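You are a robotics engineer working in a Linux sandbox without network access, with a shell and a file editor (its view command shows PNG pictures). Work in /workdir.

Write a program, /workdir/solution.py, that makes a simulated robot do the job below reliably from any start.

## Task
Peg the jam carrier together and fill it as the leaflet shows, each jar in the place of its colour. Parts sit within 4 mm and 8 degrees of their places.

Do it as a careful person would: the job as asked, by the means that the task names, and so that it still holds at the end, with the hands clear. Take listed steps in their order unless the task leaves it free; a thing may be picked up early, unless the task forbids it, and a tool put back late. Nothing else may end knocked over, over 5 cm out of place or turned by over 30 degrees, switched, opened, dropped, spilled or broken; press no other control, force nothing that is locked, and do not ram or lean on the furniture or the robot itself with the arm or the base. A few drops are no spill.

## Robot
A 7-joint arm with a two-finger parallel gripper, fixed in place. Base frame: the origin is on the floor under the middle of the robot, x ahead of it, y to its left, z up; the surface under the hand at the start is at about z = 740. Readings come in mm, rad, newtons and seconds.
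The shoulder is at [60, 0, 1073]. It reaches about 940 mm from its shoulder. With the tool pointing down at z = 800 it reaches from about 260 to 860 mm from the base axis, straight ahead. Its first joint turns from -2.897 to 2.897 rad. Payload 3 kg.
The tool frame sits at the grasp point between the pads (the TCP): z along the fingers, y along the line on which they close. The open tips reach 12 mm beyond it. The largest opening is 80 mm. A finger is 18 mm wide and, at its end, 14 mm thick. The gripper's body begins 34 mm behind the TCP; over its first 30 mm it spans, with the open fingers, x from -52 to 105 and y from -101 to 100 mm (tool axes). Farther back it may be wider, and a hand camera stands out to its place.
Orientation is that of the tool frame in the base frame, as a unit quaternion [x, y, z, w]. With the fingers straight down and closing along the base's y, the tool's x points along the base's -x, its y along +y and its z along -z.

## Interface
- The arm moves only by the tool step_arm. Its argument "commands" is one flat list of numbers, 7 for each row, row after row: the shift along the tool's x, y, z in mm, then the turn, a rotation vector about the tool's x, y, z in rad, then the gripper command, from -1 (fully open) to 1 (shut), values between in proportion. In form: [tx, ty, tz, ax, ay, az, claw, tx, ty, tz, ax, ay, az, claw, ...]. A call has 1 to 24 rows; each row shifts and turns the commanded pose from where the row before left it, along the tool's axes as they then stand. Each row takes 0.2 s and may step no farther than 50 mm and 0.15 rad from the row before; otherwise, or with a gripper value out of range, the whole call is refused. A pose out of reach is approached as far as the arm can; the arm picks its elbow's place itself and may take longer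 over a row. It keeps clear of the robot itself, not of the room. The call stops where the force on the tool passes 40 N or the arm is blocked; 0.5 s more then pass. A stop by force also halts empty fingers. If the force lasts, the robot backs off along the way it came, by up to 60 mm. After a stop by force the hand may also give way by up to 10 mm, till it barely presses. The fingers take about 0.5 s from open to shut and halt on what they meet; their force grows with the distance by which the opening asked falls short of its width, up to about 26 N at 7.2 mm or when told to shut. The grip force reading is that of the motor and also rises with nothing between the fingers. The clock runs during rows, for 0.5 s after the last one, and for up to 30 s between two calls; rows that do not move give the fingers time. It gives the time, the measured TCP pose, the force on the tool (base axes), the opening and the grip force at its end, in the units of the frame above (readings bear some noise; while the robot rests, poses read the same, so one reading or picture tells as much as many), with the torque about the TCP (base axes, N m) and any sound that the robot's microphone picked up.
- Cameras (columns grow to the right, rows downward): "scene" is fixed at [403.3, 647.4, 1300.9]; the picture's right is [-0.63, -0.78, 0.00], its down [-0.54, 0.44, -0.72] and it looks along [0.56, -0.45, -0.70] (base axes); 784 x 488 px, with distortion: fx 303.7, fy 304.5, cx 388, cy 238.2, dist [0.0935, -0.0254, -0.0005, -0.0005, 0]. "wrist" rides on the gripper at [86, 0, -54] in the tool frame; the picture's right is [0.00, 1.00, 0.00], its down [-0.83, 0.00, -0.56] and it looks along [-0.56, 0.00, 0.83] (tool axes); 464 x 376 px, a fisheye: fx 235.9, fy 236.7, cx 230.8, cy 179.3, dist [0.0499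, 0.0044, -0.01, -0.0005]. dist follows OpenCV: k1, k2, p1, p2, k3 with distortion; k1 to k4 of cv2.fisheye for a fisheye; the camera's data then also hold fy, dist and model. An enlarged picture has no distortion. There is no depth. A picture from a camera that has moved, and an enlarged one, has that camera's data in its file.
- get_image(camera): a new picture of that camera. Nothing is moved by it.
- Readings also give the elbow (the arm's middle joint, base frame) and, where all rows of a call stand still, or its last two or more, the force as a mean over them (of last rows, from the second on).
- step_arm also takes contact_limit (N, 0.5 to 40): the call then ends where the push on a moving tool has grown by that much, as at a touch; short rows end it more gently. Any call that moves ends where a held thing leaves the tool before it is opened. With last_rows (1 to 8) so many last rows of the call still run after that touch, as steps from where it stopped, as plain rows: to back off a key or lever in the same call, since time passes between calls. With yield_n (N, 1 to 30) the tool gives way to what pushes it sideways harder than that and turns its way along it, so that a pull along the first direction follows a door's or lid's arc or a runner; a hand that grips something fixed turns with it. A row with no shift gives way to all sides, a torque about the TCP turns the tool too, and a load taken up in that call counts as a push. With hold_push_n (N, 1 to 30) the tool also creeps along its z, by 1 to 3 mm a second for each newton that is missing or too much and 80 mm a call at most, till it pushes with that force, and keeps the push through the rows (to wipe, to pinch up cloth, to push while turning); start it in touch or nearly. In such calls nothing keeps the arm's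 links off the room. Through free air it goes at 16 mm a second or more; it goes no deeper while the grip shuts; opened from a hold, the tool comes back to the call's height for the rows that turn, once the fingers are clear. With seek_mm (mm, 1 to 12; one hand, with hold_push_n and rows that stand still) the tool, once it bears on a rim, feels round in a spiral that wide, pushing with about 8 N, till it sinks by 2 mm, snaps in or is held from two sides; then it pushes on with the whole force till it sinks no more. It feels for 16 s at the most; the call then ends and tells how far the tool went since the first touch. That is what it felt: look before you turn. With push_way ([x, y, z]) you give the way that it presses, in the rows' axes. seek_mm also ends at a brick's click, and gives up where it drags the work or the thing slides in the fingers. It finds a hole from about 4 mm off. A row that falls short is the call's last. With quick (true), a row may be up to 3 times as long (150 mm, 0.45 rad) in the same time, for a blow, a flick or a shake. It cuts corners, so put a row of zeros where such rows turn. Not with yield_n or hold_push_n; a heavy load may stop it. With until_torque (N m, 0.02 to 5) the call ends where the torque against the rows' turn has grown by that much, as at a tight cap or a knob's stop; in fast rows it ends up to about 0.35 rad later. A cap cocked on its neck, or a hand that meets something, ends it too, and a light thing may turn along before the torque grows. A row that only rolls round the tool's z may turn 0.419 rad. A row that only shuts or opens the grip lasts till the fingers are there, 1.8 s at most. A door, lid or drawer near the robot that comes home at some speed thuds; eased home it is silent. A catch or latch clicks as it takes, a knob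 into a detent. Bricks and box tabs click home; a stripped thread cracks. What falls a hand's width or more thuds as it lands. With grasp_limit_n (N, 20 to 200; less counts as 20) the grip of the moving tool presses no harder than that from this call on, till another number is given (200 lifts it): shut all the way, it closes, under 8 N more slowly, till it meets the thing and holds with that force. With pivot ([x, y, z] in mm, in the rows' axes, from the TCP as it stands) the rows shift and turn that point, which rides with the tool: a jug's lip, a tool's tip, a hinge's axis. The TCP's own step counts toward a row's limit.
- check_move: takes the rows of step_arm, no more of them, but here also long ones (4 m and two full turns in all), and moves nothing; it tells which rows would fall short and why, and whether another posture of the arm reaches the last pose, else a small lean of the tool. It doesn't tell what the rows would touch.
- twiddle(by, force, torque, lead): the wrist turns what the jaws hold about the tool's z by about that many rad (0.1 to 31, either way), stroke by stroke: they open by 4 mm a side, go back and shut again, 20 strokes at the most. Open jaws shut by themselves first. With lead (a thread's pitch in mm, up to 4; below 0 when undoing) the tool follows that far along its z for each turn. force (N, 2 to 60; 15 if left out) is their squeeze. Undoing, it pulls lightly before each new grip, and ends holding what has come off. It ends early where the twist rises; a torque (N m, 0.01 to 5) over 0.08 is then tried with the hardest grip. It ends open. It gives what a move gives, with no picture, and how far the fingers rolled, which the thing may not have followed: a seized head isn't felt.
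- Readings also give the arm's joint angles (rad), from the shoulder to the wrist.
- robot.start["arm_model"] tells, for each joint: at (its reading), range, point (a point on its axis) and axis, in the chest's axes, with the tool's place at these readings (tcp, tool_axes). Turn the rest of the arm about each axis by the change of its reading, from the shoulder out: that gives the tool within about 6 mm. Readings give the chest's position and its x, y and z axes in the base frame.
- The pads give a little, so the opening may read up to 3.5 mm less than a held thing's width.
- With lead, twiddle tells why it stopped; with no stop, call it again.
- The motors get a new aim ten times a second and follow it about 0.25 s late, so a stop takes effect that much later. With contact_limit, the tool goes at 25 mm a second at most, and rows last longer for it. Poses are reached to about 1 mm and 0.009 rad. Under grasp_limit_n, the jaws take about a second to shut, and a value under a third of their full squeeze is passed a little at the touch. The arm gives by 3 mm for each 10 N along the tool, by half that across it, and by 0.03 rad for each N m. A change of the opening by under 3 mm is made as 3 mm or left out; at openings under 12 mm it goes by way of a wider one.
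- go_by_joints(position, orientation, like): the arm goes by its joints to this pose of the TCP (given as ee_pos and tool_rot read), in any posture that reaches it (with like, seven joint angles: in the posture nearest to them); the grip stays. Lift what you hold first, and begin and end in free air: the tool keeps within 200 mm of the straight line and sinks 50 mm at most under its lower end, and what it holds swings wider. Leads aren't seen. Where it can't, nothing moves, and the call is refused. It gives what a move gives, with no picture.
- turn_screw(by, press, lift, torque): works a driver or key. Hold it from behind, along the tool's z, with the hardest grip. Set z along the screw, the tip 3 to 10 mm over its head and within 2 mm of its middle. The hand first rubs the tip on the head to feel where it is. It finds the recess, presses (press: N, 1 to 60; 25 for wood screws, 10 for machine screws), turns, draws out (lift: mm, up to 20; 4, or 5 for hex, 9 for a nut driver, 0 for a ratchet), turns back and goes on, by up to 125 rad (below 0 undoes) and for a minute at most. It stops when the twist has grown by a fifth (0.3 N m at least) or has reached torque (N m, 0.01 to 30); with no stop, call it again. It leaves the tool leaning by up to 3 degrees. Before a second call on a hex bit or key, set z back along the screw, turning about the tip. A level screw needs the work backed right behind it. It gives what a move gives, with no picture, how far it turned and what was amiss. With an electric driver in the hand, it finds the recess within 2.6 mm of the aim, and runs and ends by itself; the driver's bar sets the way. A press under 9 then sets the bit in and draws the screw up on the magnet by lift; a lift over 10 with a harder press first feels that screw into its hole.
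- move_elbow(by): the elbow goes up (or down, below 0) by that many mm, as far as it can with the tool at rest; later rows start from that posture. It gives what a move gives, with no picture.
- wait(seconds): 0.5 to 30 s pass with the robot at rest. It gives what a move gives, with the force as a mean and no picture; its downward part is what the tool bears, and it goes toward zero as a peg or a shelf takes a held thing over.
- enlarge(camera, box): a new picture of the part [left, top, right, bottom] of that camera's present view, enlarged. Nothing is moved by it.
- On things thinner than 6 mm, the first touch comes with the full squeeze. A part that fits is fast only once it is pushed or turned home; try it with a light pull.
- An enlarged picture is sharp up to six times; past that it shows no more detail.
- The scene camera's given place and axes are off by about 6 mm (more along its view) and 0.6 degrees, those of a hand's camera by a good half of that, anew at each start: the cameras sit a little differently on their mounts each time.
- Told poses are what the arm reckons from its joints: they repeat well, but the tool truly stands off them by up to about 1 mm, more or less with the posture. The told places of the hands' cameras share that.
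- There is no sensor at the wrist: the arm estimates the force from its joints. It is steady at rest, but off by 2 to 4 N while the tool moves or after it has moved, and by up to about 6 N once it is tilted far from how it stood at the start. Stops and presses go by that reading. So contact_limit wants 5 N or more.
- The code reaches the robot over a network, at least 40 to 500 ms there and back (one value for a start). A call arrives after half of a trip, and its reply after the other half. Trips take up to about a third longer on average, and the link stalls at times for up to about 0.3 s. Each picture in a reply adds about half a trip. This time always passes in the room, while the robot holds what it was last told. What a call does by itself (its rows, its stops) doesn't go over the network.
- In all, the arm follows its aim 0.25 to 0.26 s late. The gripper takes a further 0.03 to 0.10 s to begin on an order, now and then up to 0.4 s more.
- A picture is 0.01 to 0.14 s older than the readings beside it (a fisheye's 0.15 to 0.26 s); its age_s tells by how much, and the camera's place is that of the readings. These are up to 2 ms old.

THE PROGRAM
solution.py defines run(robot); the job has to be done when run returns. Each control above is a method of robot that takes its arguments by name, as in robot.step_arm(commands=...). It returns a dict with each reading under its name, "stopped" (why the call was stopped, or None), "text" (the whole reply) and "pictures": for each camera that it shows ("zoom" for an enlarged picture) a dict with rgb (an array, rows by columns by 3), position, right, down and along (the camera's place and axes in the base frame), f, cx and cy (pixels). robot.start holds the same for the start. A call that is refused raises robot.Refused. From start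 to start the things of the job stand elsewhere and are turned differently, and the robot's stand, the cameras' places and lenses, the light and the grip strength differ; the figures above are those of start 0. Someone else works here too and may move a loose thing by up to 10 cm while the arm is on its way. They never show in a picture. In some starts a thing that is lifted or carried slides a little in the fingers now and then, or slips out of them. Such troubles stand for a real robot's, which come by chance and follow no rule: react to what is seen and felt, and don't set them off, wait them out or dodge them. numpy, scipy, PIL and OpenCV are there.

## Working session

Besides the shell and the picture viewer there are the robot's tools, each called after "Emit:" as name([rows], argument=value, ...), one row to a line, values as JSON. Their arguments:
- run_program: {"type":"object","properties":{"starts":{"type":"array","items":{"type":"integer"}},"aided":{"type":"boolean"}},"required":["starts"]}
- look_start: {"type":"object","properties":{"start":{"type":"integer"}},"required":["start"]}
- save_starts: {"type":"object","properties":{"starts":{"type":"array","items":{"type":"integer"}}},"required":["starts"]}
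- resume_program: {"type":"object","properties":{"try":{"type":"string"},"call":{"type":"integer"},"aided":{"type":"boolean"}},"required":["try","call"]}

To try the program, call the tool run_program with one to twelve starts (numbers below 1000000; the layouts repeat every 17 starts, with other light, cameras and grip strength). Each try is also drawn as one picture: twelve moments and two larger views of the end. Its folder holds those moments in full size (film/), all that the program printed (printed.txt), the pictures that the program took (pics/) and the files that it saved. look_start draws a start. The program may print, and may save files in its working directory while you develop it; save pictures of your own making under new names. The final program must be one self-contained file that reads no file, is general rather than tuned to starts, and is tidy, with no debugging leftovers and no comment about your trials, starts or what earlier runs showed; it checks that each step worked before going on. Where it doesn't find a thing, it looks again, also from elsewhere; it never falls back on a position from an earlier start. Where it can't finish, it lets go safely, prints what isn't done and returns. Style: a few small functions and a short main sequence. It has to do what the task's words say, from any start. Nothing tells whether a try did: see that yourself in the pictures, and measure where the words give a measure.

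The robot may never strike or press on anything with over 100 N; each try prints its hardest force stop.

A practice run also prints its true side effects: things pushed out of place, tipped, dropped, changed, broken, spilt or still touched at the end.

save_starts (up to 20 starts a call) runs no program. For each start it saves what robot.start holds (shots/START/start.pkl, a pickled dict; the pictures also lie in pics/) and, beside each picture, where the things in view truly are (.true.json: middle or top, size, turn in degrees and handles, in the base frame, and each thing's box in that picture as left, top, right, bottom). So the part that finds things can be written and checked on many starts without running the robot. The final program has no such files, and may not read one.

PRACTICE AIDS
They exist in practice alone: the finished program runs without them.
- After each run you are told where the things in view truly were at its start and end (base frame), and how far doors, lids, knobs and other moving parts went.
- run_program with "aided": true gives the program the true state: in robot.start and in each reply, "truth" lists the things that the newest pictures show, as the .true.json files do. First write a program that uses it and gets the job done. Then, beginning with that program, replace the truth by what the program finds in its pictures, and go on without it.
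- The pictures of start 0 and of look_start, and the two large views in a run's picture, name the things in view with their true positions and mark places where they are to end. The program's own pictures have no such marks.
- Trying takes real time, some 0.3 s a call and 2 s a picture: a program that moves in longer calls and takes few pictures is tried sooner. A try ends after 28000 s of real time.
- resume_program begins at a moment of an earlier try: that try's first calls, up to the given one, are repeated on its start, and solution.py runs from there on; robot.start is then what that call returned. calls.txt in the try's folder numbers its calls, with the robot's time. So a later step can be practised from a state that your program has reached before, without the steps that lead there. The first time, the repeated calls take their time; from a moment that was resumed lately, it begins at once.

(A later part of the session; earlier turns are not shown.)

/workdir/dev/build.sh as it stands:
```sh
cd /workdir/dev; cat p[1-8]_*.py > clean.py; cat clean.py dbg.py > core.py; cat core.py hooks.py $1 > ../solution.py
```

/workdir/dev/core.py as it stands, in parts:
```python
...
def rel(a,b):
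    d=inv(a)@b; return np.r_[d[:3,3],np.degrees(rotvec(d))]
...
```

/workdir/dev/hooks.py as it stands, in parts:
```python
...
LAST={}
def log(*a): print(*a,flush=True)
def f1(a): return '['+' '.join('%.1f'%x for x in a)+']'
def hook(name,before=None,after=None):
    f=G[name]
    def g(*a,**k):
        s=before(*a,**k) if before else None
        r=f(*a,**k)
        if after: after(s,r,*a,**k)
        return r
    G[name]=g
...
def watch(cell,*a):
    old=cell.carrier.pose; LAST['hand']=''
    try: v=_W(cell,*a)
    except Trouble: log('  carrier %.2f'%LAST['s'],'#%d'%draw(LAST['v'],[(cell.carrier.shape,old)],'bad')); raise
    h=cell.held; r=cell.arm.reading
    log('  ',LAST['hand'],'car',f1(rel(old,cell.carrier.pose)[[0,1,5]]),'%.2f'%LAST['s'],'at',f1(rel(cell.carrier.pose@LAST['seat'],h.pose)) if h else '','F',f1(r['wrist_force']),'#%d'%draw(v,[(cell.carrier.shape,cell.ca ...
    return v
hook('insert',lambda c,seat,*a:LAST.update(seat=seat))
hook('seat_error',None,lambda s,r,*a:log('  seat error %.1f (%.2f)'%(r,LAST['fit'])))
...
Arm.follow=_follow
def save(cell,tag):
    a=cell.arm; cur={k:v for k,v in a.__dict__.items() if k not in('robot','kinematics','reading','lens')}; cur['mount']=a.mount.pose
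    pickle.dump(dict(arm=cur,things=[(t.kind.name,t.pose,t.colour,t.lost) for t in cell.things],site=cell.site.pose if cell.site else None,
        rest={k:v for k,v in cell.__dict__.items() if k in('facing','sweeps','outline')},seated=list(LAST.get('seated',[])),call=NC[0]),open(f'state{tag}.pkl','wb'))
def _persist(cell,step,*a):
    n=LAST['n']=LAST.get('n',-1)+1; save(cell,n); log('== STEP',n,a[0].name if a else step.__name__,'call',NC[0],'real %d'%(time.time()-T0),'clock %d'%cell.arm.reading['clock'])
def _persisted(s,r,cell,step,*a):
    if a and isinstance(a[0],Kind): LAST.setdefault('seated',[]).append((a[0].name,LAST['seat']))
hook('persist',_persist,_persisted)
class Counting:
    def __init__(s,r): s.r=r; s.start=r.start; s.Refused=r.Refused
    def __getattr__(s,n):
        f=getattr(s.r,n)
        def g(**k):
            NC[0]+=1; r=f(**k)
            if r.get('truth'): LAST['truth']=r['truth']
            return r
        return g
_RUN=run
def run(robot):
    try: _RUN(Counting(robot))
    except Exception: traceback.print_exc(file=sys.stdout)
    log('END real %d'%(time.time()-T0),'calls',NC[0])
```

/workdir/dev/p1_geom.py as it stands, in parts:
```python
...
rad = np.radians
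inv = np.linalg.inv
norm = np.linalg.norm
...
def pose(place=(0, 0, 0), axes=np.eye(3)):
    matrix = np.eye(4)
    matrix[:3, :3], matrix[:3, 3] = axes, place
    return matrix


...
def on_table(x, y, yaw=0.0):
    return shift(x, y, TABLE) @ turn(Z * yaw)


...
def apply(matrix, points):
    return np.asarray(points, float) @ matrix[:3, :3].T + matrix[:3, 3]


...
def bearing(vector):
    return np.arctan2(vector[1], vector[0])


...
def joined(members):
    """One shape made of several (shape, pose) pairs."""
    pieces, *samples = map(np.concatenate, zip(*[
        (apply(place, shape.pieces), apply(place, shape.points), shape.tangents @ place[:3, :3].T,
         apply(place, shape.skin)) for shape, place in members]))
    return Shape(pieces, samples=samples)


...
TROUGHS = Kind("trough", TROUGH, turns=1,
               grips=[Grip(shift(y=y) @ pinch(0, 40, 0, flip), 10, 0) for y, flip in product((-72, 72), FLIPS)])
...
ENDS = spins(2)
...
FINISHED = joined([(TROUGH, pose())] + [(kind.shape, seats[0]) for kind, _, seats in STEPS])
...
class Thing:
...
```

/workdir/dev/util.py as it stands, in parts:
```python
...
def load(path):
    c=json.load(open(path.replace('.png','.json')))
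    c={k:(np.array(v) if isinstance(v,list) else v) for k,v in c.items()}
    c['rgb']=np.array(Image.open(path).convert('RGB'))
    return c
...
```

```bash
cd /workdir; cat dev/dbg.py; ls runs | tail -8; ls runs/017_start0 | head -20; cat runs/017_start0/printed.txt | cut -c1-190 | head -90
```

```text
# ---- DEV ONLY
import pickle, time, os, sys, traceback
np.set_printoptions(precision=1, suppress=True, linewidth=200)
_n=[0]
def draw(view, items, tag=''):
    im=cv2.resize(view.rgb,None,fx=1.5,fy=1.5,interpolation=cv2.INTER_CUBIC)
    for (shape,place),col in zip(items,[(0,255,0),(0,255,255),(255,0,255)]*9):
        for q in view.outline(shape,place,[i for i in items if i[1] is not place],1500)[1]:
            cv2.circle(im,(int((q[0]*1.5+.25)*4),int((q[1]*1.5+.25)*4)),3,col,-1,cv2.LINE_AA,2)
    cv2.putText(im,f'{_n[0]} {tag}',(4,18),0,.6,(255,255,255),2)
    cv2.imwrite(f'dbg_{_n[0]:03d}.jpg',im[...,::-1]); _n[0]+=1
    return _n[0]-1
def rel(a,b):
    d=inv(a)@b; return np.r_[d[:3,3],np.degrees(rotvec(d))]
def truth_things(start):
    out=[]
    for t in start['truth']:
        n=t['name']; x,y,_=t['centre']; P=shift(x,y,t['foot_top_z'][0])@turn(Z*rad(t['yaw']))
        if n=='long divider': P=P@turn(Z*-np.pi/2); out.append(Thing(RACKS,shift(z=-5)@P@shift(x=-82)))
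        out.append(Thing({'carrier trough':TROUGHS,'end board':BOARDS,'short divider':SHORTS,'long divider':LONGS,'handle bar':HANDLES,'peg':PEGS}.get(n,JARS),P))
    return out
class Fake:
    def __init__(s,i): s.start=pickle.load(open(f'/workdir/shots/{i}/start.pkl','rb'))
016_start7
016_start9
017_start0
017_start15
017_start16
017_start3
017_start6
017_start7
calls.txt
dbg_000.jpg
dbg_001.jpg
dbg_002.jpg
dbg_003.jpg
dbg_004.jpg
dbg_005.jpg
dbg_006.jpg
dbg_007.jpg
dbg_008.jpg
dbg_009.jpg
dbg_010.jpg
dbg_011.jpg
dbg_012.jpg
dbg_013.jpg
dbg_014.jpg
dbg_015.jpg
dbg_016.jpg
dbg_017.jpg
dbg_018.jpg
survey 3 ['lea', 'peg', 'jarp', 'jarp', 'jaro', 'jarr', 'jaro', 'jarr', 'han', 'peg', 'peg', 'peg', 'peg', 'peg', 'peg'] mount [2.0 3.0 5.6 -0.3 0.0 -0.1]
== STEP 0 make_room call 78 real 210 clock 144
site [0.0 -0.0 0.0 -0.0 0.0 0.0]
  look peg  [0.9 -0.3 -0.0 0.0 -0.0 1.1] 0.87 #0
PICK peg  grip 11 cost 0.0 at [517.1 275.7] call 82
  hover 0.94 #1
  width 14.8
 PUT at [408.2 239.2]
   hand [-0.0 0.5 0.7 0.1 0.0 0.1] 0.76 #2
== STEP 1 end board call 101 real 275 clock 208
  look end board  [-0.5 -0.5 -0.0 -0.0 -0.0 -0.3] 0.97 #3
PICK end board  grip 0 cost 0.0 at [519.2 469.5] call 105
  hover 0.93 #4
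  width 42.1
   hand [-0.1 0.3 0.2 -0.2 0.3 0.0] 0.96 car [-0.6 0.0 0.1] 0.85 at [48.3 0.2 176.2 -0.0 0.2 0.1] F [-0.8 1.9 0.6] #5
  stop: stopped in row 12: the force on the tool changed by as much as was asked; the commanded po [-1.0 -1.9 -1.3] call 121
   hand [-0.5 0.5 0.1 -0.1 0.4 0.1] 0.95 car [0.9 0.3 0.0] 0.88 at [46.5 -1.3 0.1 -0.2 -0.2 0.1] F [-0.7 -1.8 -1.0] #6
   hand [-0.3 0.4 -0.3 -0.1 0.2 0.1] 0.95 car [-0.2 -0.1 -0.1] 0.78 at [31.6 -0.2 0.6 -0.1 -0.4 0.1] F [-1.3 -2.0 -0.7] #7
   hand [-0.4 0.4 -0.1 -0.1 0.1 0.1] 0.94 car [-0.1 0.2 -0.0] 0.81 at [29.5 -0.2 0.2 0.0 0.0 -0.4] F [-3.0 -2.2 1.1] #8
   hand [-0.6 0.4 -0.2 -0.0 0.1 0.1] 0.96 car [-0.1 0.1 0.2] 0.80 at [0.4 0.3 0.3 0.1 0.4 -0.1] F [-3.5 2.0 -1.7] #9
   hand [-0.8 0.4 -0.0 -0.0 0.3 0.1] 0.97 car [-0.2 -0.2 0.0] 0.78 at [0.7 0.1 0.2 0.1 -0.3 -0.2] F [-2.5 0.0 -1.9] #10
    car [-0.2 0.1 -0.0] 0.85 at  F [-3.4 0.6 -1.9] #11
  seat error 2.8 (0.93)
== STEP 2 end board call 140 real 334 clock 259
  look end board  [-0.3 0.2 -0.0 -0.0 0.0 -0.6] 0.90 #12
PICK end board  grip 0 cost 0.0 at [522.3 511.2] call 143
  hover 0.92 #13
  width 42.1
   hand [-0.3 -0.4 -0.6 0.1 0.1 0.1] 0.98 car [0.3 -0.6 -0.0] 0.85 at [48.6 -0.9 176.8 0.1 0.1 0.1] F [-2.6 -1.2 -1.9] #14
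   hand [-0.2 -0.0 -0.9 0.1 0.2 0.1] 0.98 car [-0.1 0.3 0.0] 0.86 at [47.7 1.1 0.3 0.1 0.2 0.1] F [-3.3 0.8 1.8] #15
   hand [-0.5 -0.4 -0.7 -0.1 0.0 0.1] 0.97 car [0.2 -0.1 0.1] 0.78 at [30.6 -0.0 0.3 0.1 0.0 0.0] F [-1.6 -0.9 0.7] #16
   hand [-0.4 -0.1 -0.5 -0.1 -0.1 0.2] 0.95 car [0.2 -0.1 -0.1] 0.72 at [0.5 -0.3 0.1 0.1 -0.1 -0.0] F [-1.3 0.5 -2.1] #17
    car [-0.2 0.2 0.1] 0.89 at  F [-1.6 0.1 0.2] #18
  seat error 2.0 (0.97)
== STEP 3 peg call 172 real 386 clock 300
  look peg  [-0.9 0.8 -0.0 0.0 0.0 0.3] 0.86 #19
PICK peg  grip 3 cost 2.1 at [408.3 240.4] call 176
  hover 0.89 #20
  width 15.1
   hand [0.2 -0.3 -0.9 -0.0 0.4 0.2] 0.92 car [-0.1 0.7 -0.2] 0.90 at [13.7 0.4 91.1 0.2 -0.3 0.0] F [-1.9 0.6 0.2] #21
   hand [-1.6 -0.3 0.5 0.0 4.7 0.0] 0.91 car [-0.3 0.7 -0.1] 0.83 at [3.3 -0.9 24.6 -0.0 -4.2 0.3] F [-2.2 0.5 -2.5] #22
   hand [-2.0 -0.6 0.4 0.1 6.6 -0.1] 0.76 car [-0.3 0.2 -0.1] 0.90 at [2.7 0.3 25.8 0.4 -2.0 -0.0] F [-2.4 0.9 0.5] #23
   hand [-2.3 -0.4 0.5 -0.2 6.5 -0.0] 0.83 car [-0.1 -0.6 0.0] 0.89 at [1.4 0.7 24.7 -0.1 0.0 -0.0] F [-1.5 0.4 -1.1] #24
   hand [-1.5 -0.2 0.1 -0.3 6.6 0.0] 0.85 car [-1.6 -0.4 -0.2] 0.76 at [2.7 0.1 13.3 -0.2 -0.2 0.1] F [-1.9 0.3 0.6] #25
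   hand [-2.1 -0.2 0.1 -0.2 6.7 -0.0] 0.88 car [-2.7 0.2 -0.2] 0.79 at [2.6 0.3 12.5 0.2 0.1 0.4] F [-2.0 -0.3 1.2] #26
   hand [-2.3 -0.2 0.6 -0.1 6.2 -0.1] 0.89 car [-2.4 0.2 -0.2] 0.80 at [1.5 0.5 13.4 -0.1 0.6 0.4] F [-2.2 -0.7 1.2] #27
  stop: stopped in row 3: the force on the tool changed by as much as was asked; the commanded pos [-3.1 0.6 0.7] call 211
   hand [-1.5 -0.0 0.2 -0.2 6.3 -0.1] 0.88 car [0.2 -0.2 -0.0] 0.80 at [2.0 -0.3 4.7 -0.1 -0.2 0.1] F [-3.4 1.3 0.4] #28
the peg did not go in; trying again
 PUT at [548.2 -320.8]
   hand [1.6 0.2 -0.8 -0.1 20.7 -0.1] 0.98 #29
  look peg  [4.8 0.2 -0.0 0.0 0.0 -2.0] 0.85 #30
PICK peg  grip 2 cost 2.3 at [547.0 -316.1] call 231
  hover 0.88 #31
  width 15.1
   hand [-0.7 0.2 0.6 -0.3 -0.1 -0.0] 0.92 car [-8.3 -2.1 2.9] 0.48 at [20.3 -4.9 89.5 0.3 -0.2 -2.8] F [-1.9 1.5 0.9] #32
  stop: stopped in row 14: the force on the tool changed by as much as was asked; the commanded po [-1.1 -0.6 -1.0] call 248
   hand [-1.3 0.4 0.7 -0.3 0.5 0.0] 0.92 car [0.0 0.1 -0.0] 0.57 at [4.4 1.0 38.3 0.1 0.3 0.2] F [-2.0 0.3 0.6] #33
the peg did not go in; trying again
 PUT at [548.2 -320.8]
   hand [-2.6 -0.1 1.4 0.2 0.8 -0.1] 0.94 #34
  stop: stopped in row 2: the held thing left the tool; the commanded pose is now the measured one [-2.7 1.0 0.2] call 258
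Traceback (most recent call last):
  File "solution.py", line 1335, in persist
    return step(cell, *arguments)
  File "solution.py", line 1297, in install
    insert(cell, seat)
    ~~~~~~^^^^^^^^^^^^
  File "solution.py", line 1384, in g
    r=f(*a,**k)
  File "solution.py", line 1275, in insert
    raise Trouble(f"the {cell.held.kind.name} did not go in")
<run_path>.Trouble: the peg did not go in

During handling of the above exception, another exception occurred:

Traceback (most recent call last):
  File "solution.py", line 1446, in run
    try: _RUN(Counting(robot))
         ~~~~^^^^^^^^^^^^^^^^^
  File "solution.py", line 1348, in run
    persist(cell, install, *step)
    ~~~~~~~^^^^^^^^^^^^^^^^^^^^^^
  File "solution.py", line 1384, in g
    r=f(*a,**k)
  File "solution.py", line 1340, in persist
    recover(cell)
    ~~~~~~~^^^^^^
  File "solution.py", line 1328, in recover
    return put_down(cell, put.place)
```

```bash
cd /workdir; cat dev/util.py; ls runs/017_start0 | grep -v dbg_; ls runs/017_start0/film; export OMP_NUM_THREADS=1; python3 - <<'E'
import cv2,numpy as np
def m(fs,out,cols=3,s=520):
    ims=[cv2.resize(cv2.imread(f),(s,s)) for f in fs]
    while len(ims)%cols: ims.append(ims[0]*0)
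    cv2.imwrite(out,np.vstack([np.hstack(ims[i:i+cols]) for i in range(0,len(ims),cols)]))
m([f'runs/017_start0/dbg_{n:03d}.jpg' for n in (10,11,21,22,25,28)],'/tmp/a.jpg')
E
```

```text
import numpy as np, cv2, json, pickle, glob
from PIL import Image
def load(path):
    c=json.load(open(path.replace('.png','.json')))
    c={k:(np.array(v) if isinstance(v,list) else v) for k,v in c.items()}
    c['rgb']=np.array(Image.open(path).convert('RGB'))
    return c
def axes(c):
    M=np.array([c['right'],c['down'],c['along']],float)
    u,_,v=np.linalg.svd(M); return u@v
def proj(c,P):
    q=(np.asarray(P,float)-c['position'])@axes(c).T
    x,y,z=q[...,0],q[...,1],q[...,2]
    m=c.get('model')
    if m=='fisheye':
        r=np.hypot(x,y)+1e-9; t=np.arctan2(r,z); k=c['dist']
        td=t*(1+k[0]*t**2+k[1]*t**4+k[2]*t**6+k[3]*t**8); x,y=x/r*td,y/r*td
    else:
        x,y=x/z,y/z
        if m=='radial':
            k=c['dist']; r2=x*x+y*y; g=1+k[0]*r2+k[1]*r2**2+k[4]*r2**3
            x,y=x*g+2*k[2]*x*y+k[3]*(r2+2*x*x),y*g+k[2]*(r2+2*y*y)+2*k[3]*x*y
    return np.stack([c['f']*x+c['cx'],c.get('fy',c['f'])*y+c['cy']],-1)
def ray(c,uv):
    uv=np.asarray(uv,float).reshape(-1,1,2)
    K=np.array([[c['f'],0,c['cx']],[0,c.get('fy',c['f']),c['cy']],[0,0,1]])
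    m=c.get('model')
    if m=='fisheye': n=cv2.fisheye.undistortPoints(uv,K,np.array(c['dist'],float))
    else: n=cv2.undistortPoints(uv,K,np.array(c['dist'],float) if m else None)
    n=n.reshape(-1,2); d=np.c_[n,np.ones(len(n))]@axes(c)
    return d/np.linalg.norm(d,axis=1)[:,None]
def onz(c,uv,z):
    d=ray(c,uv); return c['position']+d*((z-c['position'][2])/d[:,2])[:,None]
def mont(ims,out,cols=2,scale=1):
    ims=[np.array(Image.open(i).convert('RGB')) if isinstance(i,str) else i for i in ims]
    h=max(i.shape[0] for i in ims); w=max(i.shape[1] for i in ims)
    W=np.zeros((h*((len(ims)+cols-1)//cols),w*cols,3),np.uint8)
    for k,i in enumerate(ims):
        if i.ndim==2: i=np.dstack([i]*3)
        W[h*(k//cols):h*(k//cols)+i.shape[0],w*(k%cols):w*(k%cols)+i.shape[1]]=i
    if scale!=1: W=cv2.resize(W,None,fx=scale,fy=scale,interpolation=cv2.INTER_AREA if scale<1 else cv2.INTER_CUBIC)
    Image.fromarray(W).save(out)
def frame(x,y,z,deg):
    T=np.eye(4); a=np.radians(deg); T[:2,:2]=[[np.cos(a),-np.sin(a)],[np.sin(a),np.cos(a)]]; T[:3,3]=x,y,z; return T
def ortho(c,T,ua,va,ur,vr,w,res=0.25,grid=10):
    us=np.arange(ur[0],ur[1],res); vs=np.arange(vr[1],vr[0],-res)
    U,V=np.meshgrid(us,vs); P=np.full(U.shape+(3,),float(w)); P[...,ua]=U; P[...,va]=V
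    uv=proj(c,P@T[:3,:3].T+T[:3,3]).astype(np.float32)
    im=cv2.remap(c['rgb'],uv[...,0],uv[...,1],cv2.INTER_CUBIC)
    if grid:
        for g in range(-400,400,grid):
            if ur[0]<g<ur[1]:
                x=int(round((g-ur[0])/res)); im[::4,x]=(0,255,255); cv2.putText(im,str(g),(x-8,10),0,0.3,(255,255,255))
            if vr[0]<g<vr[1]:
                y=int(round((vr[1]-g)/res)); im[y,::4]=(0,255,255); cv2.putText(im,str(g),(0,y+3),0,0.3,(255,255,255))
    return im
def tri(obs):
    A=np.zeros((3,3)); b=np.zeros(3)
    for c,uv in obs:
        d=ray(c,uv)[0]; M=np.eye(3)-np.outer(d,d); A+=M; b+=M@c['position']
    return np.linalg.solve(A,b)
calls.txt
film
film.png
pics
printed.txt
solution.py
state0.pkl
state1.pkl
state2.pkl
state3.pkl
00_0s.png
01_25s.png
02_42s.png
03_70s.png
04_89s.png
05_143s.png
06_187s.png
07_220s.png
08_260s.png
09_305s.png
10_359s.png
11_420s.png
```

View /tmp/a.jpg

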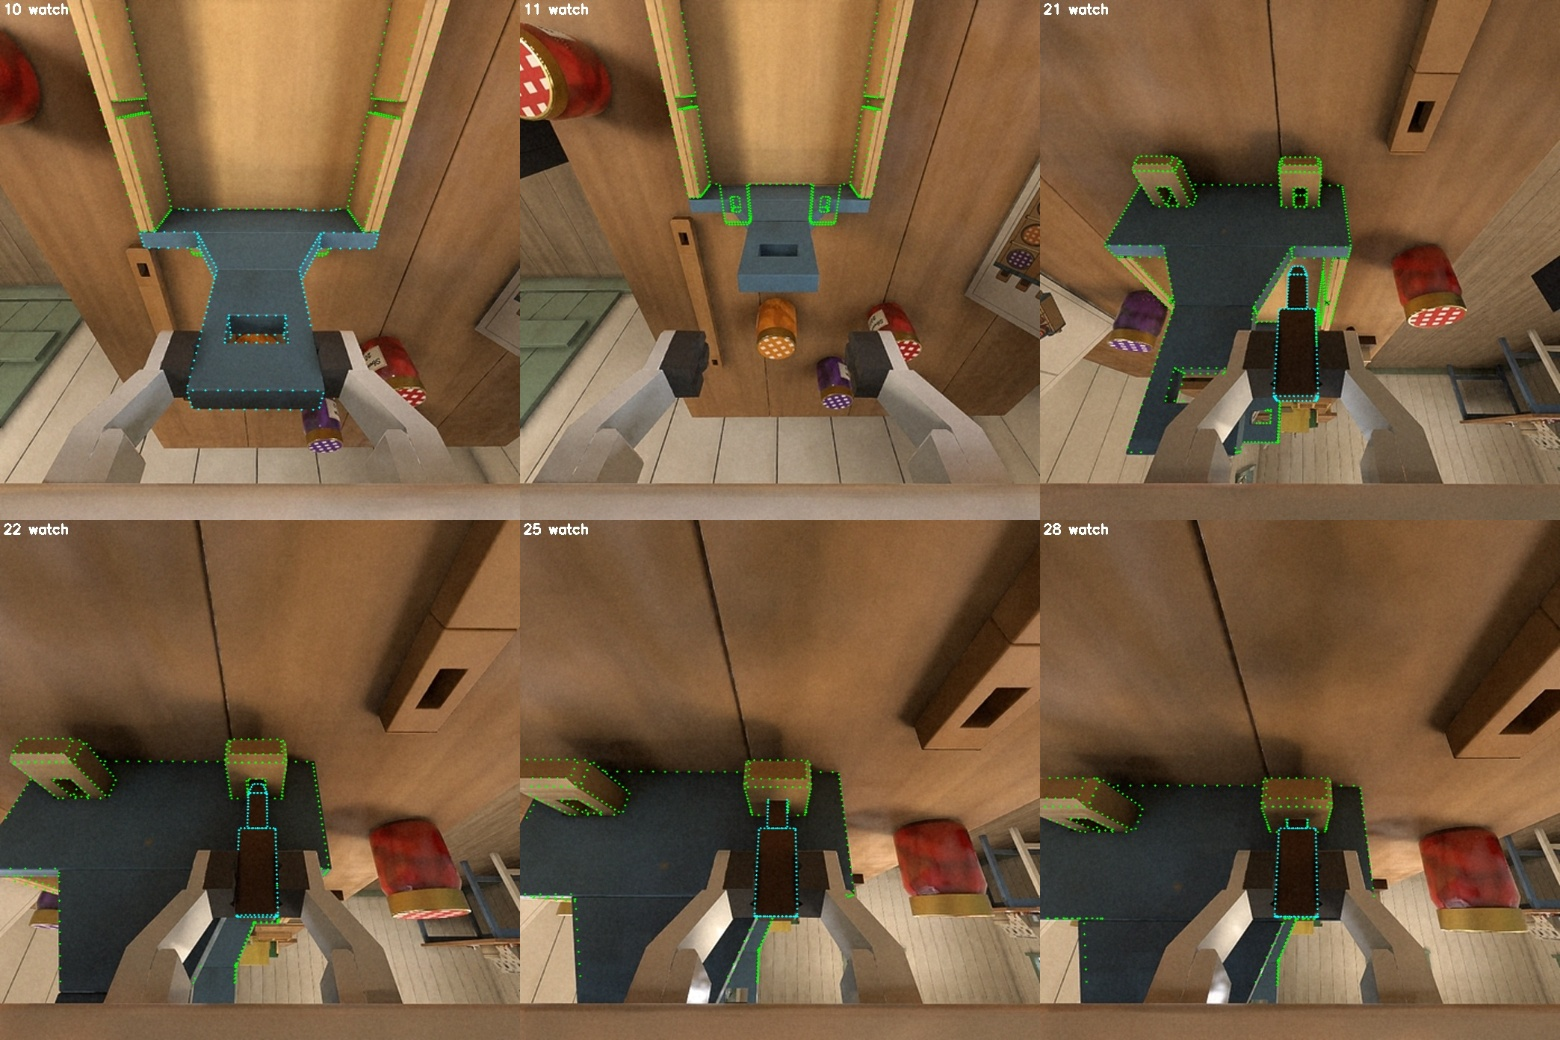

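```bash
cd /workdir/dev; python3 - <<'E'
import pickle
s=pickle.load(open('/workdir/shots/0/start.pkl','rb'))
print(s.keys())
import json
d=json.load(open([f for f in __import__('glob').glob('/workdir/shots/0/pics/*scene*.true.json')][0]))
for t in (d if isinstance(d,list) else d.get('things',d)): print(t)
E
head -5 ../runs/017_start0/calls.txt | cut -c1-200; sed -n 168,176p ../runs/017_start0/calls.txt | cut -c1-200
```

```text
dict_keys(['stopped', 'text', 'clock', 'ee_pos', 'tool_rot', 'wrist_force', 'torque', 'grip_width', 'finger_force', 'joint angles', 'elbow', 'chest position', 'chest axes', 'pictures', 'arm_model'])
{'name': 'carrier trough', 'centre': [583.0, 99.0, 770.0], 'size': [292.0, 154.0, 60.0], 'yaw': -91.0, 'tilt': 0, 'foot_top_z': [740.0, 800.0], 'box': [460, 214, 588, 313]}
{'name': 'end board', 'centre': [522.0, 511.0, 826.0], 'size': [12.0, 154.0, 162.0], 'yaw': -93.0, 'tilt': 0, 'foot_top_z': [745.0, 907.0], 'box': [375, 345, 445, 458]}
{'name': 'short divider', 'centre': [517.0, 426.0, 763.0], 'size': [6.0, 141.0, 36.0], 'yaw': -93.0, 'tilt': 0, 'foot_top_z': [745.0, 781.0], 'box': [417, 333, 480, 413]}
{'name': 'end board', 'centre': [519.0, 469.0, 826.0], 'size': [12.0, 154.0, 162.0], 'yaw': -93.0, 'tilt': 0, 'foot_top_z': [745.0, 907.0], 'box': [395, 329, 467, 437]}
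{'name': 'short divider', 'centre': [515.0, 386.0, 763.0], 'size': [6.0, 141.0, 36.0], 'yaw': -93.0, 'tilt': 0, 'foot_top_z': [745.0, 781.0], 'box': [433, 322, 498, 397]}
{'name': 'long divider', 'centre': [512.0, 346.0, 763.0], 'size': [202.0, 6.0, 36.0], 'yaw': -3.0, 'tilt': 0, 'foot_top_z': [745.0, 781.0], 'box': [438, 300, 531, 400]}
{'name': 'handle bar', 'centre': [468.0, -191.0, 746.0], 'size': [292.0, 22.0, 12.0], 'yaw': -91.0, 'tilt': 0, 'foot_top_z': [740.0, 752.0], 'box': [597, 214, 661, 271]}
{'name': 'peg', 'centre': [455.0, 286.0, 766.0], 'size': [15.0, 15.0, 53.0], 'yaw': 53.0, 'tilt': 0, 'foot_top_z': [740.0, 793.0], 'box': [517, 338, 536, 358]}
{'name': 'peg', 'centre': [568.0, 594.0, 766.0], 'size': [15.0, 15.0, 53.0], 'yaw': 44.0, 'tilt': 0, 'foot_top_z': [740.0, 793.0], 'box': [338, 400, 351, 421]}
{'name': 'peg', 'centre': [516.0, 276.0, 766.0], 'size': [15.0, 15.0, 53.0], 'yaw': -154.0, 'tilt': 0, 'foot_top_z': [740.0, 793.0], 'box': [493, 310, 509, 331]}
{'name': 'peg', 'centre': [814.0, 412.0, 766.0], 'size': [15.0, 15.0, 53.0], 'yaw': 160.0, 'tilt': 0, 'foot_top_z': [740.0, 793.0], 'box': [351, 252, 360, 271]}
{'name': 'peg', 'centre': [673.0, 276.0, 766.0], 'size': [15.0, 15.0, 53.0], 'yaw': 144.0, 'tilt': 0, 'foot_top_z': [740.0, 793.0], 'box': [437, 261, 446, 280]}
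{'name': 'peg', 'centre': [707.0, 306.0, 766.0], 'size': [15.0, 15.0, 53.0], 'yaw': 98.0, 'tilt': 0, 'foot_top_z': [740.0, 793.0], 'box': [416, 258, 426, 278]}
{'name': 'strawberry jam jar', 'centre': [413.0, 83.0, 773.0], 'size': [55.0, 55.0, 66.0], 'yaw': -170.0, 'tilt': 0, 'foot_top_z': [740.0, 806.0], 'box': [584, 284, 634, 326]}
{'name': 'strawberry jam jar', 'centre': [737.0, -209.0, 773.0], 'size': [55.0, 55.0, 66.0], 'yaw': -100.0, 'tilt': 0, 'foot_top_z': [740.0, 806.0], 'box': [528, 167, 555, 195]}
{'name': 'peach jam jar', 'centre': [574.0, -199.0, 773.0], 'size': [55.0, 55.0, 66.0], 'yaw': -63.0, 'tilt': 0, 'foot_top_z': [740.0, 806.0], 'box': [578, 194, 614, 224]}
1 1.8 s go_by_joints
2 2.8 s wait
3 2.9 s enlarge
4 4.5 s go_by_joints
5 5.6 s wait
168 297.1 s step_arm
169 298.5 s step_arm
170 299.4 s step_arm
171 300.5 s wait
172 300.6 s enlarge
173 305.0 s go_by_joints
174 305.7 s step_arm
175 306.8 s wait
176 306.8 s enlarge
```

```bash
cd /workdir/dev; python3 - <<'E'
s=open('hooks.py').read()
i=s.index('def save(cell,tag):')
s=s[:i]+'''def save(cell,tag):
    a=cell.arm; cur={k:v for k,v in a.__dict__.items() if k not in('robot','kinematics','reading','lens')}; cur['mount']=a.mount.pose
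    pickle.dump(dict(arm=cur,things=[(t.kind.name,t.pose,t.colour,t.lost) for t in cell.things],site=cell.site.pose if cell.site else None,
        rest={k:v for k,v in cell.__dict__.items() if k in('facing','sweeps','outline')},seated=list(LAST.get('seated',[])),call=NC[0],n=tag,
        clock=a.reading['clock'],start=LAST['start0']),open(f'state{tag}.pkl','wb'))
def find_state(start):
    import glob
    best=None
    for f in sorted(glob.glob('/workdir/runs/*/state*.pkl')):
        d=pickle.load(open(f,'rb')); e=norm(d['arm']['aim'][:3,3]-start['ee_pos'])+abs(d.get('clock',start['clock']+.5)-start['clock'])
        if e<3 and (best is None or e<=best[0]+1e-6): best=(e,f,d)
    _,f,d=best; log('RESUME',f)
    d.setdefault('n',int(f.split('state')[-1][:-4]))
    if 'start' not in d: d['start']=pickle.load(open('/workdir/shots/%s/start.pkl'%f.split('_start')[1].split('/')[0].split('_')[0],'rb'))
    return d
def _survey(cell):
    d=LAST.get('resume')
    if not d: return _S(cell)
    a=cell.arm; a.reading=LAST['now']
    for k,v in d['arm'].items():
        if k=='mount': a.mount.pose=v
        else: setattr(a,k,v)
    for n,p,c,l in d['things']:
        t=Thing(KINDS[n],p); t.colour,t.lost=c,l; cell.things.append(t)
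    cell.carrier=cell.things[0]; cell.__dict__.update(d['rest'])
    if d['site'] is not None: cell.site=Thing(TROUGHS,d['site'],FINISHED)
    LAST['seated']=list(d['seated'])
    for n,seat in d['seated']: restore(cell,KINDS[n],seat)
def restore(cell,kind,seat): cell.carrier.shape=joined([(cell.carrier.shape,pose()),(kind.shape,seat)])
_S=survey; survey=_survey
_P=persist
def persist(cell,step,*a):
    n=LAST['n']=LAST.get('n',-1)+1
    if LAST.get('resume') and n<LAST['resume']['n']: return
    if n>=LAST.get('stop',99): raise SystemExit
    save(cell,n); log('== STEP',n,a[0].name if a and isinstance(a[0],Kind) else step.__name__,'call',NC[0],'real %d'%(time.time()-T0),'clock %d'%cell.arm.reading['clock'])
    r=_P(cell,step,*a)
    if a and isinstance(a[0],Kind): LAST.setdefault('seated',[]).append((a[0].name,LAST['seat']))
    return r
def truth_line(cell):
    T=LAST.get('truth') or []; tr=[t for t in T if t['name']=='carrier trough']
    if not tr: return ''
    P=on_table(*tr[0]['centre'][:2],rad(tr[0]['yaw'])); C=cell.carrier.pose
    if P[:3,0]@C[:3,0]<0: P=P@ENDS[1]
    out='TRUE car '+f1(rel(C,P)[[0,1,5]])+' t%d'%tr[0]['tilt']; P=pose(P[:3,3],C[:3,:3])
    for t in T:
        q=apply(inv(P),t['centre'])
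        if t is not tr[0] and abs(q[0])<170 and abs(q[1])<70 and ('jar' not in t['name']):
            out+=' %s%s y%d t%d'%(t['name'][:3],f1(q),(t['yaw']-np.degrees(bearing(C[:3,0]))+45)%90-45,t['tilt'])
    return out
class Counting:
    def __init__(s,r):
        s.r=r; s.start=r.start; s.Refused=r.Refused
        if r.start['clock']>0:
            d=LAST['resume']=find_state(r.start); LAST['now']=r.start; s.start=d['start']; NC[0]=d['call']
        LAST['start0']=dict(s.start,pictures={k:dict(v,rgb=None) for k,v in s.start['pictures'].items()})
    def __getattr__(s,n):
        f=getattr(s.r,n)
        def g(**k):
            r=f(**k); NC[0]+=1
            if n=='enlarge': LAST['truth']=r.get('truth')
            return r
        return g
_RUN=run
def run(robot):
    try: _RUN(Counting(robot))
    except SystemExit: pass
    except Exception as e: traceback.print_exc(file=open('trace.txt','w')); log('EXC',repr(e)[:150],[f.name for f in traceback.extract_tb(e.__traceback__)][-7:])
    log('END real %d'%(time.time()-T0),'calls',NC[0])
'''
s=s.replace("""    return v
hook('insert'""","""    if LAST.get('truth'): log('      ',truth_line(cell))
    return v
hook('insert'""")
open('hooks.py','w').write(s)
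E
cat > x.py <<'E'
LAST['stop']=4
def recover(cell): raise SystemExit
E
sh build.sh x.py
```

```text
(no output)
```

Emit:
resume_program(try="017_start0", call=172, aided=true)

```text
start 0: the program ran to its end; ended at 301 s after 0 calls; force stops 0; side effects: none; picture: runs/018_start0/film.png
truly, at the start (base frame, mm): carrier trough middle [583.0, 99.0, 770.0], turned -91.0 degrees; end board middle [522.0, 511.0, 826.0], turned -93.0 degrees; short divider middle [517.0, 426.0, 763.0], turned -93.0 degrees; end board middle [519.0, 469.0, 826.0], turned -93.0 degrees; short divider middle [515.0, 386.0, 763.0], turned -93.0 degrees; long divider middle [512.0, 346.0, 763.0], turned -3.0 degrees; handle bar middle [468.0, -191.0, 746.0], turned -91.0 degrees; peg middle [455.0, 286.0, 766.0], turned 53.0 degrees; peg middle [568.0, 594.0, 766.0], turned 44.0 degrees; peg middle [516.0, 276.0, 766.0], turned -154.0 degrees; peg middle [814.0, 412.0, 766.0], turned 160.0 degrees; peg middle [673.0, 276.0, 766.0], turned 144.0 degrees; peg middle [707.0, 306.0, 766.0], turned 98.0 degrees; strawberry jam jar middle [413.0, 83.0, 773.0], turned -170.0 degrees; strawberry jam jar middle [737.0, -209.0, 773.0], turned -100.0 degrees; peach jam jar middle [574.0, -199.0, 773.0], turned -63.0 degrees
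truly, at the end (base frame, mm): carrier trough middle [583.0, 100.0, 770.0], turned -91.0 degrees; end board middle [585.0, 208.0, 821.0], turned -91.0 degrees; short divider middle [517.0, 426.0, 763.0], turned -93.0 degrees; end board middle [582.0, -10.0, 821.0], turned 89.0 degrees; short divider middle [515.0, 386.0, 763.0], turned -93.0 degrees; long divider middle [512.0, 346.0, 763.0], turned -3.0 degrees; handle bar middle [468.0, -191.0, 746.0], turned -91.0 degrees; peg middle [455.0, 286.0, 766.0], turned 53.0 degrees; peg middle [568.0, 594.0, 766.0], turned 44.0 degrees; peg middle [409.0, 241.0, 767.0], turned -55.0 degrees; peg middle [814.0, 412.0, 766.0], turned 160.0 degrees; peg middle [673.0, 276.0, 766.0], turned 144.0 degrees; peg middle [707.0, 306.0, 766.0], turned 98.0 degrees; strawberry jam jar middle [413.0, 83.0, 773.0], turned -170.0 degrees; peach jam jar middle [574.0, -199.0, 773.0], turned -63.0 degrees; grape jam jar middle [750.0, 175.0, 773.0], turned 159.0 degrees
EXC KeyError('arm') ['run', '__init__', 'find_state']
END real 262 calls 0
```

```bash
cd /workdir/dev; ls ../runs/*/state*.pkl | grep -v 017_ ; find ../runs -name 'state*.pkl' | grep -v 017_ | xargs rm -f
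```

```text
../runs/009_start0/state_boards.pkl
../runs/009_start0/state_cal.pkl
../runs/011_start0/state_boards.pkl
../runs/011_start0/state_cal.pkl
../runs/011_start0/state_long.pkl
../runs/011_start0/state_pegs.pkl
../runs/011_start0/state_short.pkl
```

Emit:
resume_program(try="017_start0", call=172, aided=true)

```text
start 0: the program ran to its end; ended at 349 s after 42 calls; force stops 0; side effects: jc peg2 is still touched; picture: runs/019_start0/film.png
truly, at the start (base frame, mm): carrier trough middle [583.0, 99.0, 770.0], turned -91.0 degrees; end board middle [522.0, 511.0, 826.0], turned -93.0 degrees; short divider middle [517.0, 426.0, 763.0], turned -93.0 degrees; end board middle [519.0, 469.0, 826.0], turned -93.0 degrees; short divider middle [515.0, 386.0, 763.0], turned -93.0 degrees; long divider middle [512.0, 346.0, 763.0], turned -3.0 degrees; handle bar middle [468.0, -191.0, 746.0], turned -91.0 degrees; peg middle [455.0, 286.0, 766.0], turned 53.0 degrees; peg middle [568.0, 594.0, 766.0], turned 44.0 degrees; peg middle [516.0, 276.0, 766.0], turned -154.0 degrees; peg middle [814.0, 412.0, 766.0], turned 160.0 degrees; peg middle [673.0, 276.0, 766.0], turned 144.0 degrees; peg middle [707.0, 306.0, 766.0], turned 98.0 degrees; strawberry jam jar middle [413.0, 83.0, 773.0], turned -170.0 degrees; strawberry jam jar middle [737.0, -209.0, 773.0], turned -100.0 degrees; peach jam jar middle [574.0, -199.0, 773.0], turned -63.0 degrees
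truly, at the end (base frame, mm): carrier trough middle [585.0, 108.0, 770.0], turned -92.0 degrees; end board middle [587.0, 216.0, 821.0], turned -92.0 degrees; short divider middle [517.0, 426.0, 763.0], turned -93.0 degrees; end board middle [581.0, -2.0, 821.0], turned 87.0 degrees; short divider middle [515.0, 386.0, 763.0], turned -93.0 degrees; long divider middle [512.0, 346.0, 763.0], turned -3.0 degrees; handle bar middle [468.0, -191.0, 746.0], turned -91.0 degrees; peg middle [455.0, 286.0, 766.0], turned 53.0 degrees; peg middle [568.0, 594.0, 766.0], turned 44.0 degrees; peg middle [536.0, -29.0, 859.0], turned -92.0 degrees; peg middle [814.0, 412.0, 766.0], turned 160.0 degrees; peg middle [673.0, 276.0, 766.0], turned 144.0 degrees; peg middle [707.0, 306.0, 766.0], turned 98.0 degrees; strawberry jam jar middle [413.0, 83.0, 773.0], turned -170.0 degrees; strawberry jam jar middle [737.0, -209.0, 773.0], turned -100.0 degrees; peach jam jar middle [574.0, -199.0, 773.0], turned -63.0 degrees
RESUME /workdir/runs/017_start0/state3.pkl
== STEP 3 peg call 172 real 0 clock 300
  look peg  [-1.6 1.1 -0.0 0.0 -0.0 0.3] 0.89 #0
PICK peg  grip 3 cost 2.1 at [408.2 241.2] call 176
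  hover 0.91 #1
  width 15.1
   hand [0.3 -0.1 -0.6 0.0 0.6 0.0] 0.93 car [-0.1 0.8 -0.2] 0.89 at [14.3 -0.7 90.7 -0.2 -0.6 0.4] F [-1.8 0.7 2.1] #2
       TRUE car [-0.6 -1.2 -0.1] t0 end[-108.0 0.3 81.0] y0 t0 end[110.0 0.8 81.0] y0 t0 peg[136.7 -44.8 118.0] y0 t0
   hand [-1.1 -0.2 0.1 0.2 6.1 -0.1] 0.87 car [-0.2 0.5 -0.2] 0.87 at [5.5 0.0 23.6 -0.1 -5.3 0.2] F [-1.2 -0.1 -0.1] #3
       TRUE car [-0.4 -1.7 0.1] t0 end[-108.0 -0.1 81.0] y0 t0 end[110.0 1.2 81.0] y0 t0 peg[125.9 -43.5 52.0] y0 t1
   hand [-1.6 -0.1 0.1 -0.1 7.3 -0.0] 0.84 car [-0.9 -0.2 -0.0] 0.89 at [3.0 0.6 25.0 -0.1 -1.4 0.3] F [-2.9 0.4 -0.7] #4
       TRUE car [0.4 -1.4 0.1] t0 end[-108.0 -0.2 81.0] y0 t0 end[108.0 1.2 81.0] y0 t0 peg[123.9 -42.5 53.0] y0 t6
   hand [-1.9 -0.2 -0.0 -0.0 6.5 -0.1] 0.83 car [-0.7 -0.2 -0.1] 0.83 at [1.6 0.2 25.2 -0.1 0.8 -0.2] F [-2.3 -0.6 -1.6] #5
       TRUE car [1.1 -0.3 0.2] t0 end[-109.0 -1.3 81.0] y0 t0 end[108.0 -0.7 81.0] y0 t0 peg[124.0 -44.4 54.0] y0 t7
   hand [-1.6 -0.3 -0.2 -0.1 6.7 0.0] 0.86 car [-2.4 0.0 -0.2] 0.79 at [2.6 -0.6 13.1 -0.2 -0.1 0.3] F [-3.0 1.0 -1.1] #6
       TRUE car [0.5 -0.4 0.4] t0 end[-108.0 -0.7 81.0] y0 t0 end[109.0 -0.3 81.0] y0 t0 peg[124.1 -44.9 41.0] y0 t7
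   hand [-1.4 -0.3 0.1 0.0 6.8 -0.1] 0.94 car [-1.5 0.3 -0.1] 0.80 at [1.9 0.7 13.0 0.3 0.1 -0.0] F [-3.7 -0.8 1.9] #7
       TRUE car [-0.0 -0.7 0.6] t0 end[-108.0 -0.9 81.0] y0 t0 end[110.0 -0.0 81.0] y-1 t0 peg[124.2 -43.6 42.0] y0 t7
   hand [-1.6 -0.4 -0.0 0.1 6.7 -0.1] 0.91 car [-1.9 0.2 -0.2] 0.76 at [1.7 0.7 13.5 0.4 0.1 0.2] F [-2.7 -1.2 0.1] #8
       TRUE car [-0.1 0.0 -0.2] t0 end[-108.0 -1.4 81.0] y0 t0 end[110.1 -0.5 81.0] y-1 t0 peg[124.5 -45.1 42.0] y0 t7
  stop: stopped in row 3: the force on the tool changed by as much as was asked; the commanded pos [-3.9 0.1 -0.2] call 211
   hand [-2.0 -0.3 0.7 -0.2 5.1 -0.1] 0.93 car [-0.6 -0.1 -0.1] 0.80 at [-0.1 -0.7 5.3 -0.6 1.5 0.3] F [-3.5 0.1 -0.7] #9
       TRUE car [0.5 -0.9 -0.1] t0 end[-108.0 -0.5 81.0] y0 t0 end[110.0 0.6 81.0] y-1 t0 peg[124.5 -44.0 34.0] y0 t6
the peg did not go in; trying again
END real 92 calls 214
```

```bash
cd /workdir; ls runs/019_start0/pics | head -30; df -h /workdir | tail -1; du -sh runs; cat runs/019_start0/pics/$(ls runs/019_start0/pics | grep json | grep -v true| head -1)
```

```text
199_zoom.json
199_zoom.png
203_zoom.json
203_zoom.png
208_zoom.json
208_zoom.png
219_zoom.json
219_zoom.png
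223_zoom.json
223_zoom.png
226_zoom.json
226_zoom.png
230_zoom.json
230_zoom.png
233_zoom.json
233_zoom.png
236_zoom.json
236_zoom.png
239_zoom.json
239_zoom.png
242_zoom.json
242_zoom.png
/dev/vda        252G  2.0G   80G   3% /
614M	runs
{"position": [583.8, 119.5, 1003.3], "right": [-0.9999, 0.0129, -0.0038], "down": [0.0084, 0.8224, 0.5688], "along": [0.0104, 0.5687, -0.8224], "f": 221.4, "cx": 233.5, "cy": 232.4, "age_s": 0.252}
```

```bash
cd /workdir; for s in 15 16 3; do echo == $s; ls runs/017_start$s/pics | grep png | tr '\n' ' '; cut -c1-220 runs/017_start$s/printed.txt | tail -4; done; cat dev/data.py; cat dev/t13.py
```

```text
== 15
000_scene.png 000_wrist.png 003_zoom.png 007_zoom.png 011_zoom.png 014_zoom.png 018_zoom.png 025_zoom.png 028_zoom.png 032_zoom.png 036_zoom.png 039_zoom.png 044_zoom.png 048_zoom.png 051_zoom.png 055_zoom.png 059_zoom.png 062_zoom.png 066_zoom.png 070_zoom.png 073_zoom.png 077_zoom.png   File "solution.py", line 1084, in survey
    raise Trouble("I cannot find the trough, the rack and the leaflet")
<run_path>.Trouble: I cannot find the trough, the rack and the leaflet
END real 135 calls 63
== 16
000_scene.png 000_wrist.png 005_zoom.png 008_zoom.png 012_zoom.png 015_zoom.png 019_zoom.png 026_zoom.png 029_zoom.png 033_zoom.png 036_zoom.png 040_zoom.png 047_zoom.png 050_zoom.png 054_zoom.png 057_zoom.png 061_zoom.png 064_zoom.png 068_zoom.png 071_zoom.png 075_zoom.png 078_zoom.png   File "solution.py", line 1084, in survey
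    raise Trouble("I cannot find the trough, the rack and the leaflet")
<run_path>.Trouble: I cannot find the trough, the rack and the leaflet
END real 139 calls 65
== 3
000_scene.png 000_wrist.png 004_zoom.png 008_zoom.png 011_zoom.png 015_zoom.png 018_zoom.png   File "solution.py", line 638, in swing
    raise Trouble(f"a pose was refused: {refusal}")
<run_path>.Trouble: a pose was refused: it found no way there; nothing moved
END real 40 calls 19
from core import *
import json,glob
from util import mont
def dataset(i):
    f=sorted(glob.glob(f'/workdir/runs/01[56]_start{i}/data.pkl'))[-1]; d=pickle.load(open(f,'rb'))
    mount=SimpleNamespace(pose=d['mount'])
    for k in ('survey','cal','pegs'): d[k]=[View(p,p['tool'],80,mount) for p in d[k]]
    tr={}
    for cam in ('scene','wrist'):
        for t in json.load(open(f'/workdir/shots/{i}/pics/000_{cam}.true.json'))['things']: tr[(t['name'],tuple(t['centre']))]=t
    for t in d.get('truth',[]): tr[(t['name'],tuple(t['centre']))]=t
    d['truth']=list(tr.values()); d['mount']=mount
    return d
import core
from data import *
def go(i):
    d=dataset(i); T=truth_things(d); cell=Cell(Fake(i)); K={k.name:k for k in (TROUGHS,BOARDS,JARS,HANDLES,RACKS,BLOCKS,LEAFLETS,SHORTS,LONGS)}
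    cell.arm.mount.pose=d['mount'].pose; V=d['survey']; t0=time.time()
    for v in V: v.mount=cell.arm.mount
    core.sweep=lambda c:(setattr(c,'sweeps',c.sweeps+1),V if c.sweeps==1 else [])[1]; core.calibrate_camera=lambda c:d['cal']
    survey(cell)
    err=lambda t:min([norm((t.pose-u.pose)[:2,3]) for u in T if u.kind is t.kind]+[999])
    print(i,[f'{t.kind.name[:3]}{t.colour[:1]}{err(t):.0f}' if not t.lost else 'LOST' for t in cell.things if t.kind not in (BLOCKS,LEAFLETS)],len(cell.all(BLOCKS)),round(time.time()-t0))
    pickle.dump(([(t.kind.name,t.pose,t.colour,t.lost) for t in cell.things],cell.outline),open(f'/workdir/dev/surv{i}.pkl','wb'))
for i in map(int,sys.argv[1:]):
    try: go(i)
    except Trouble as t: print(i,t)
```

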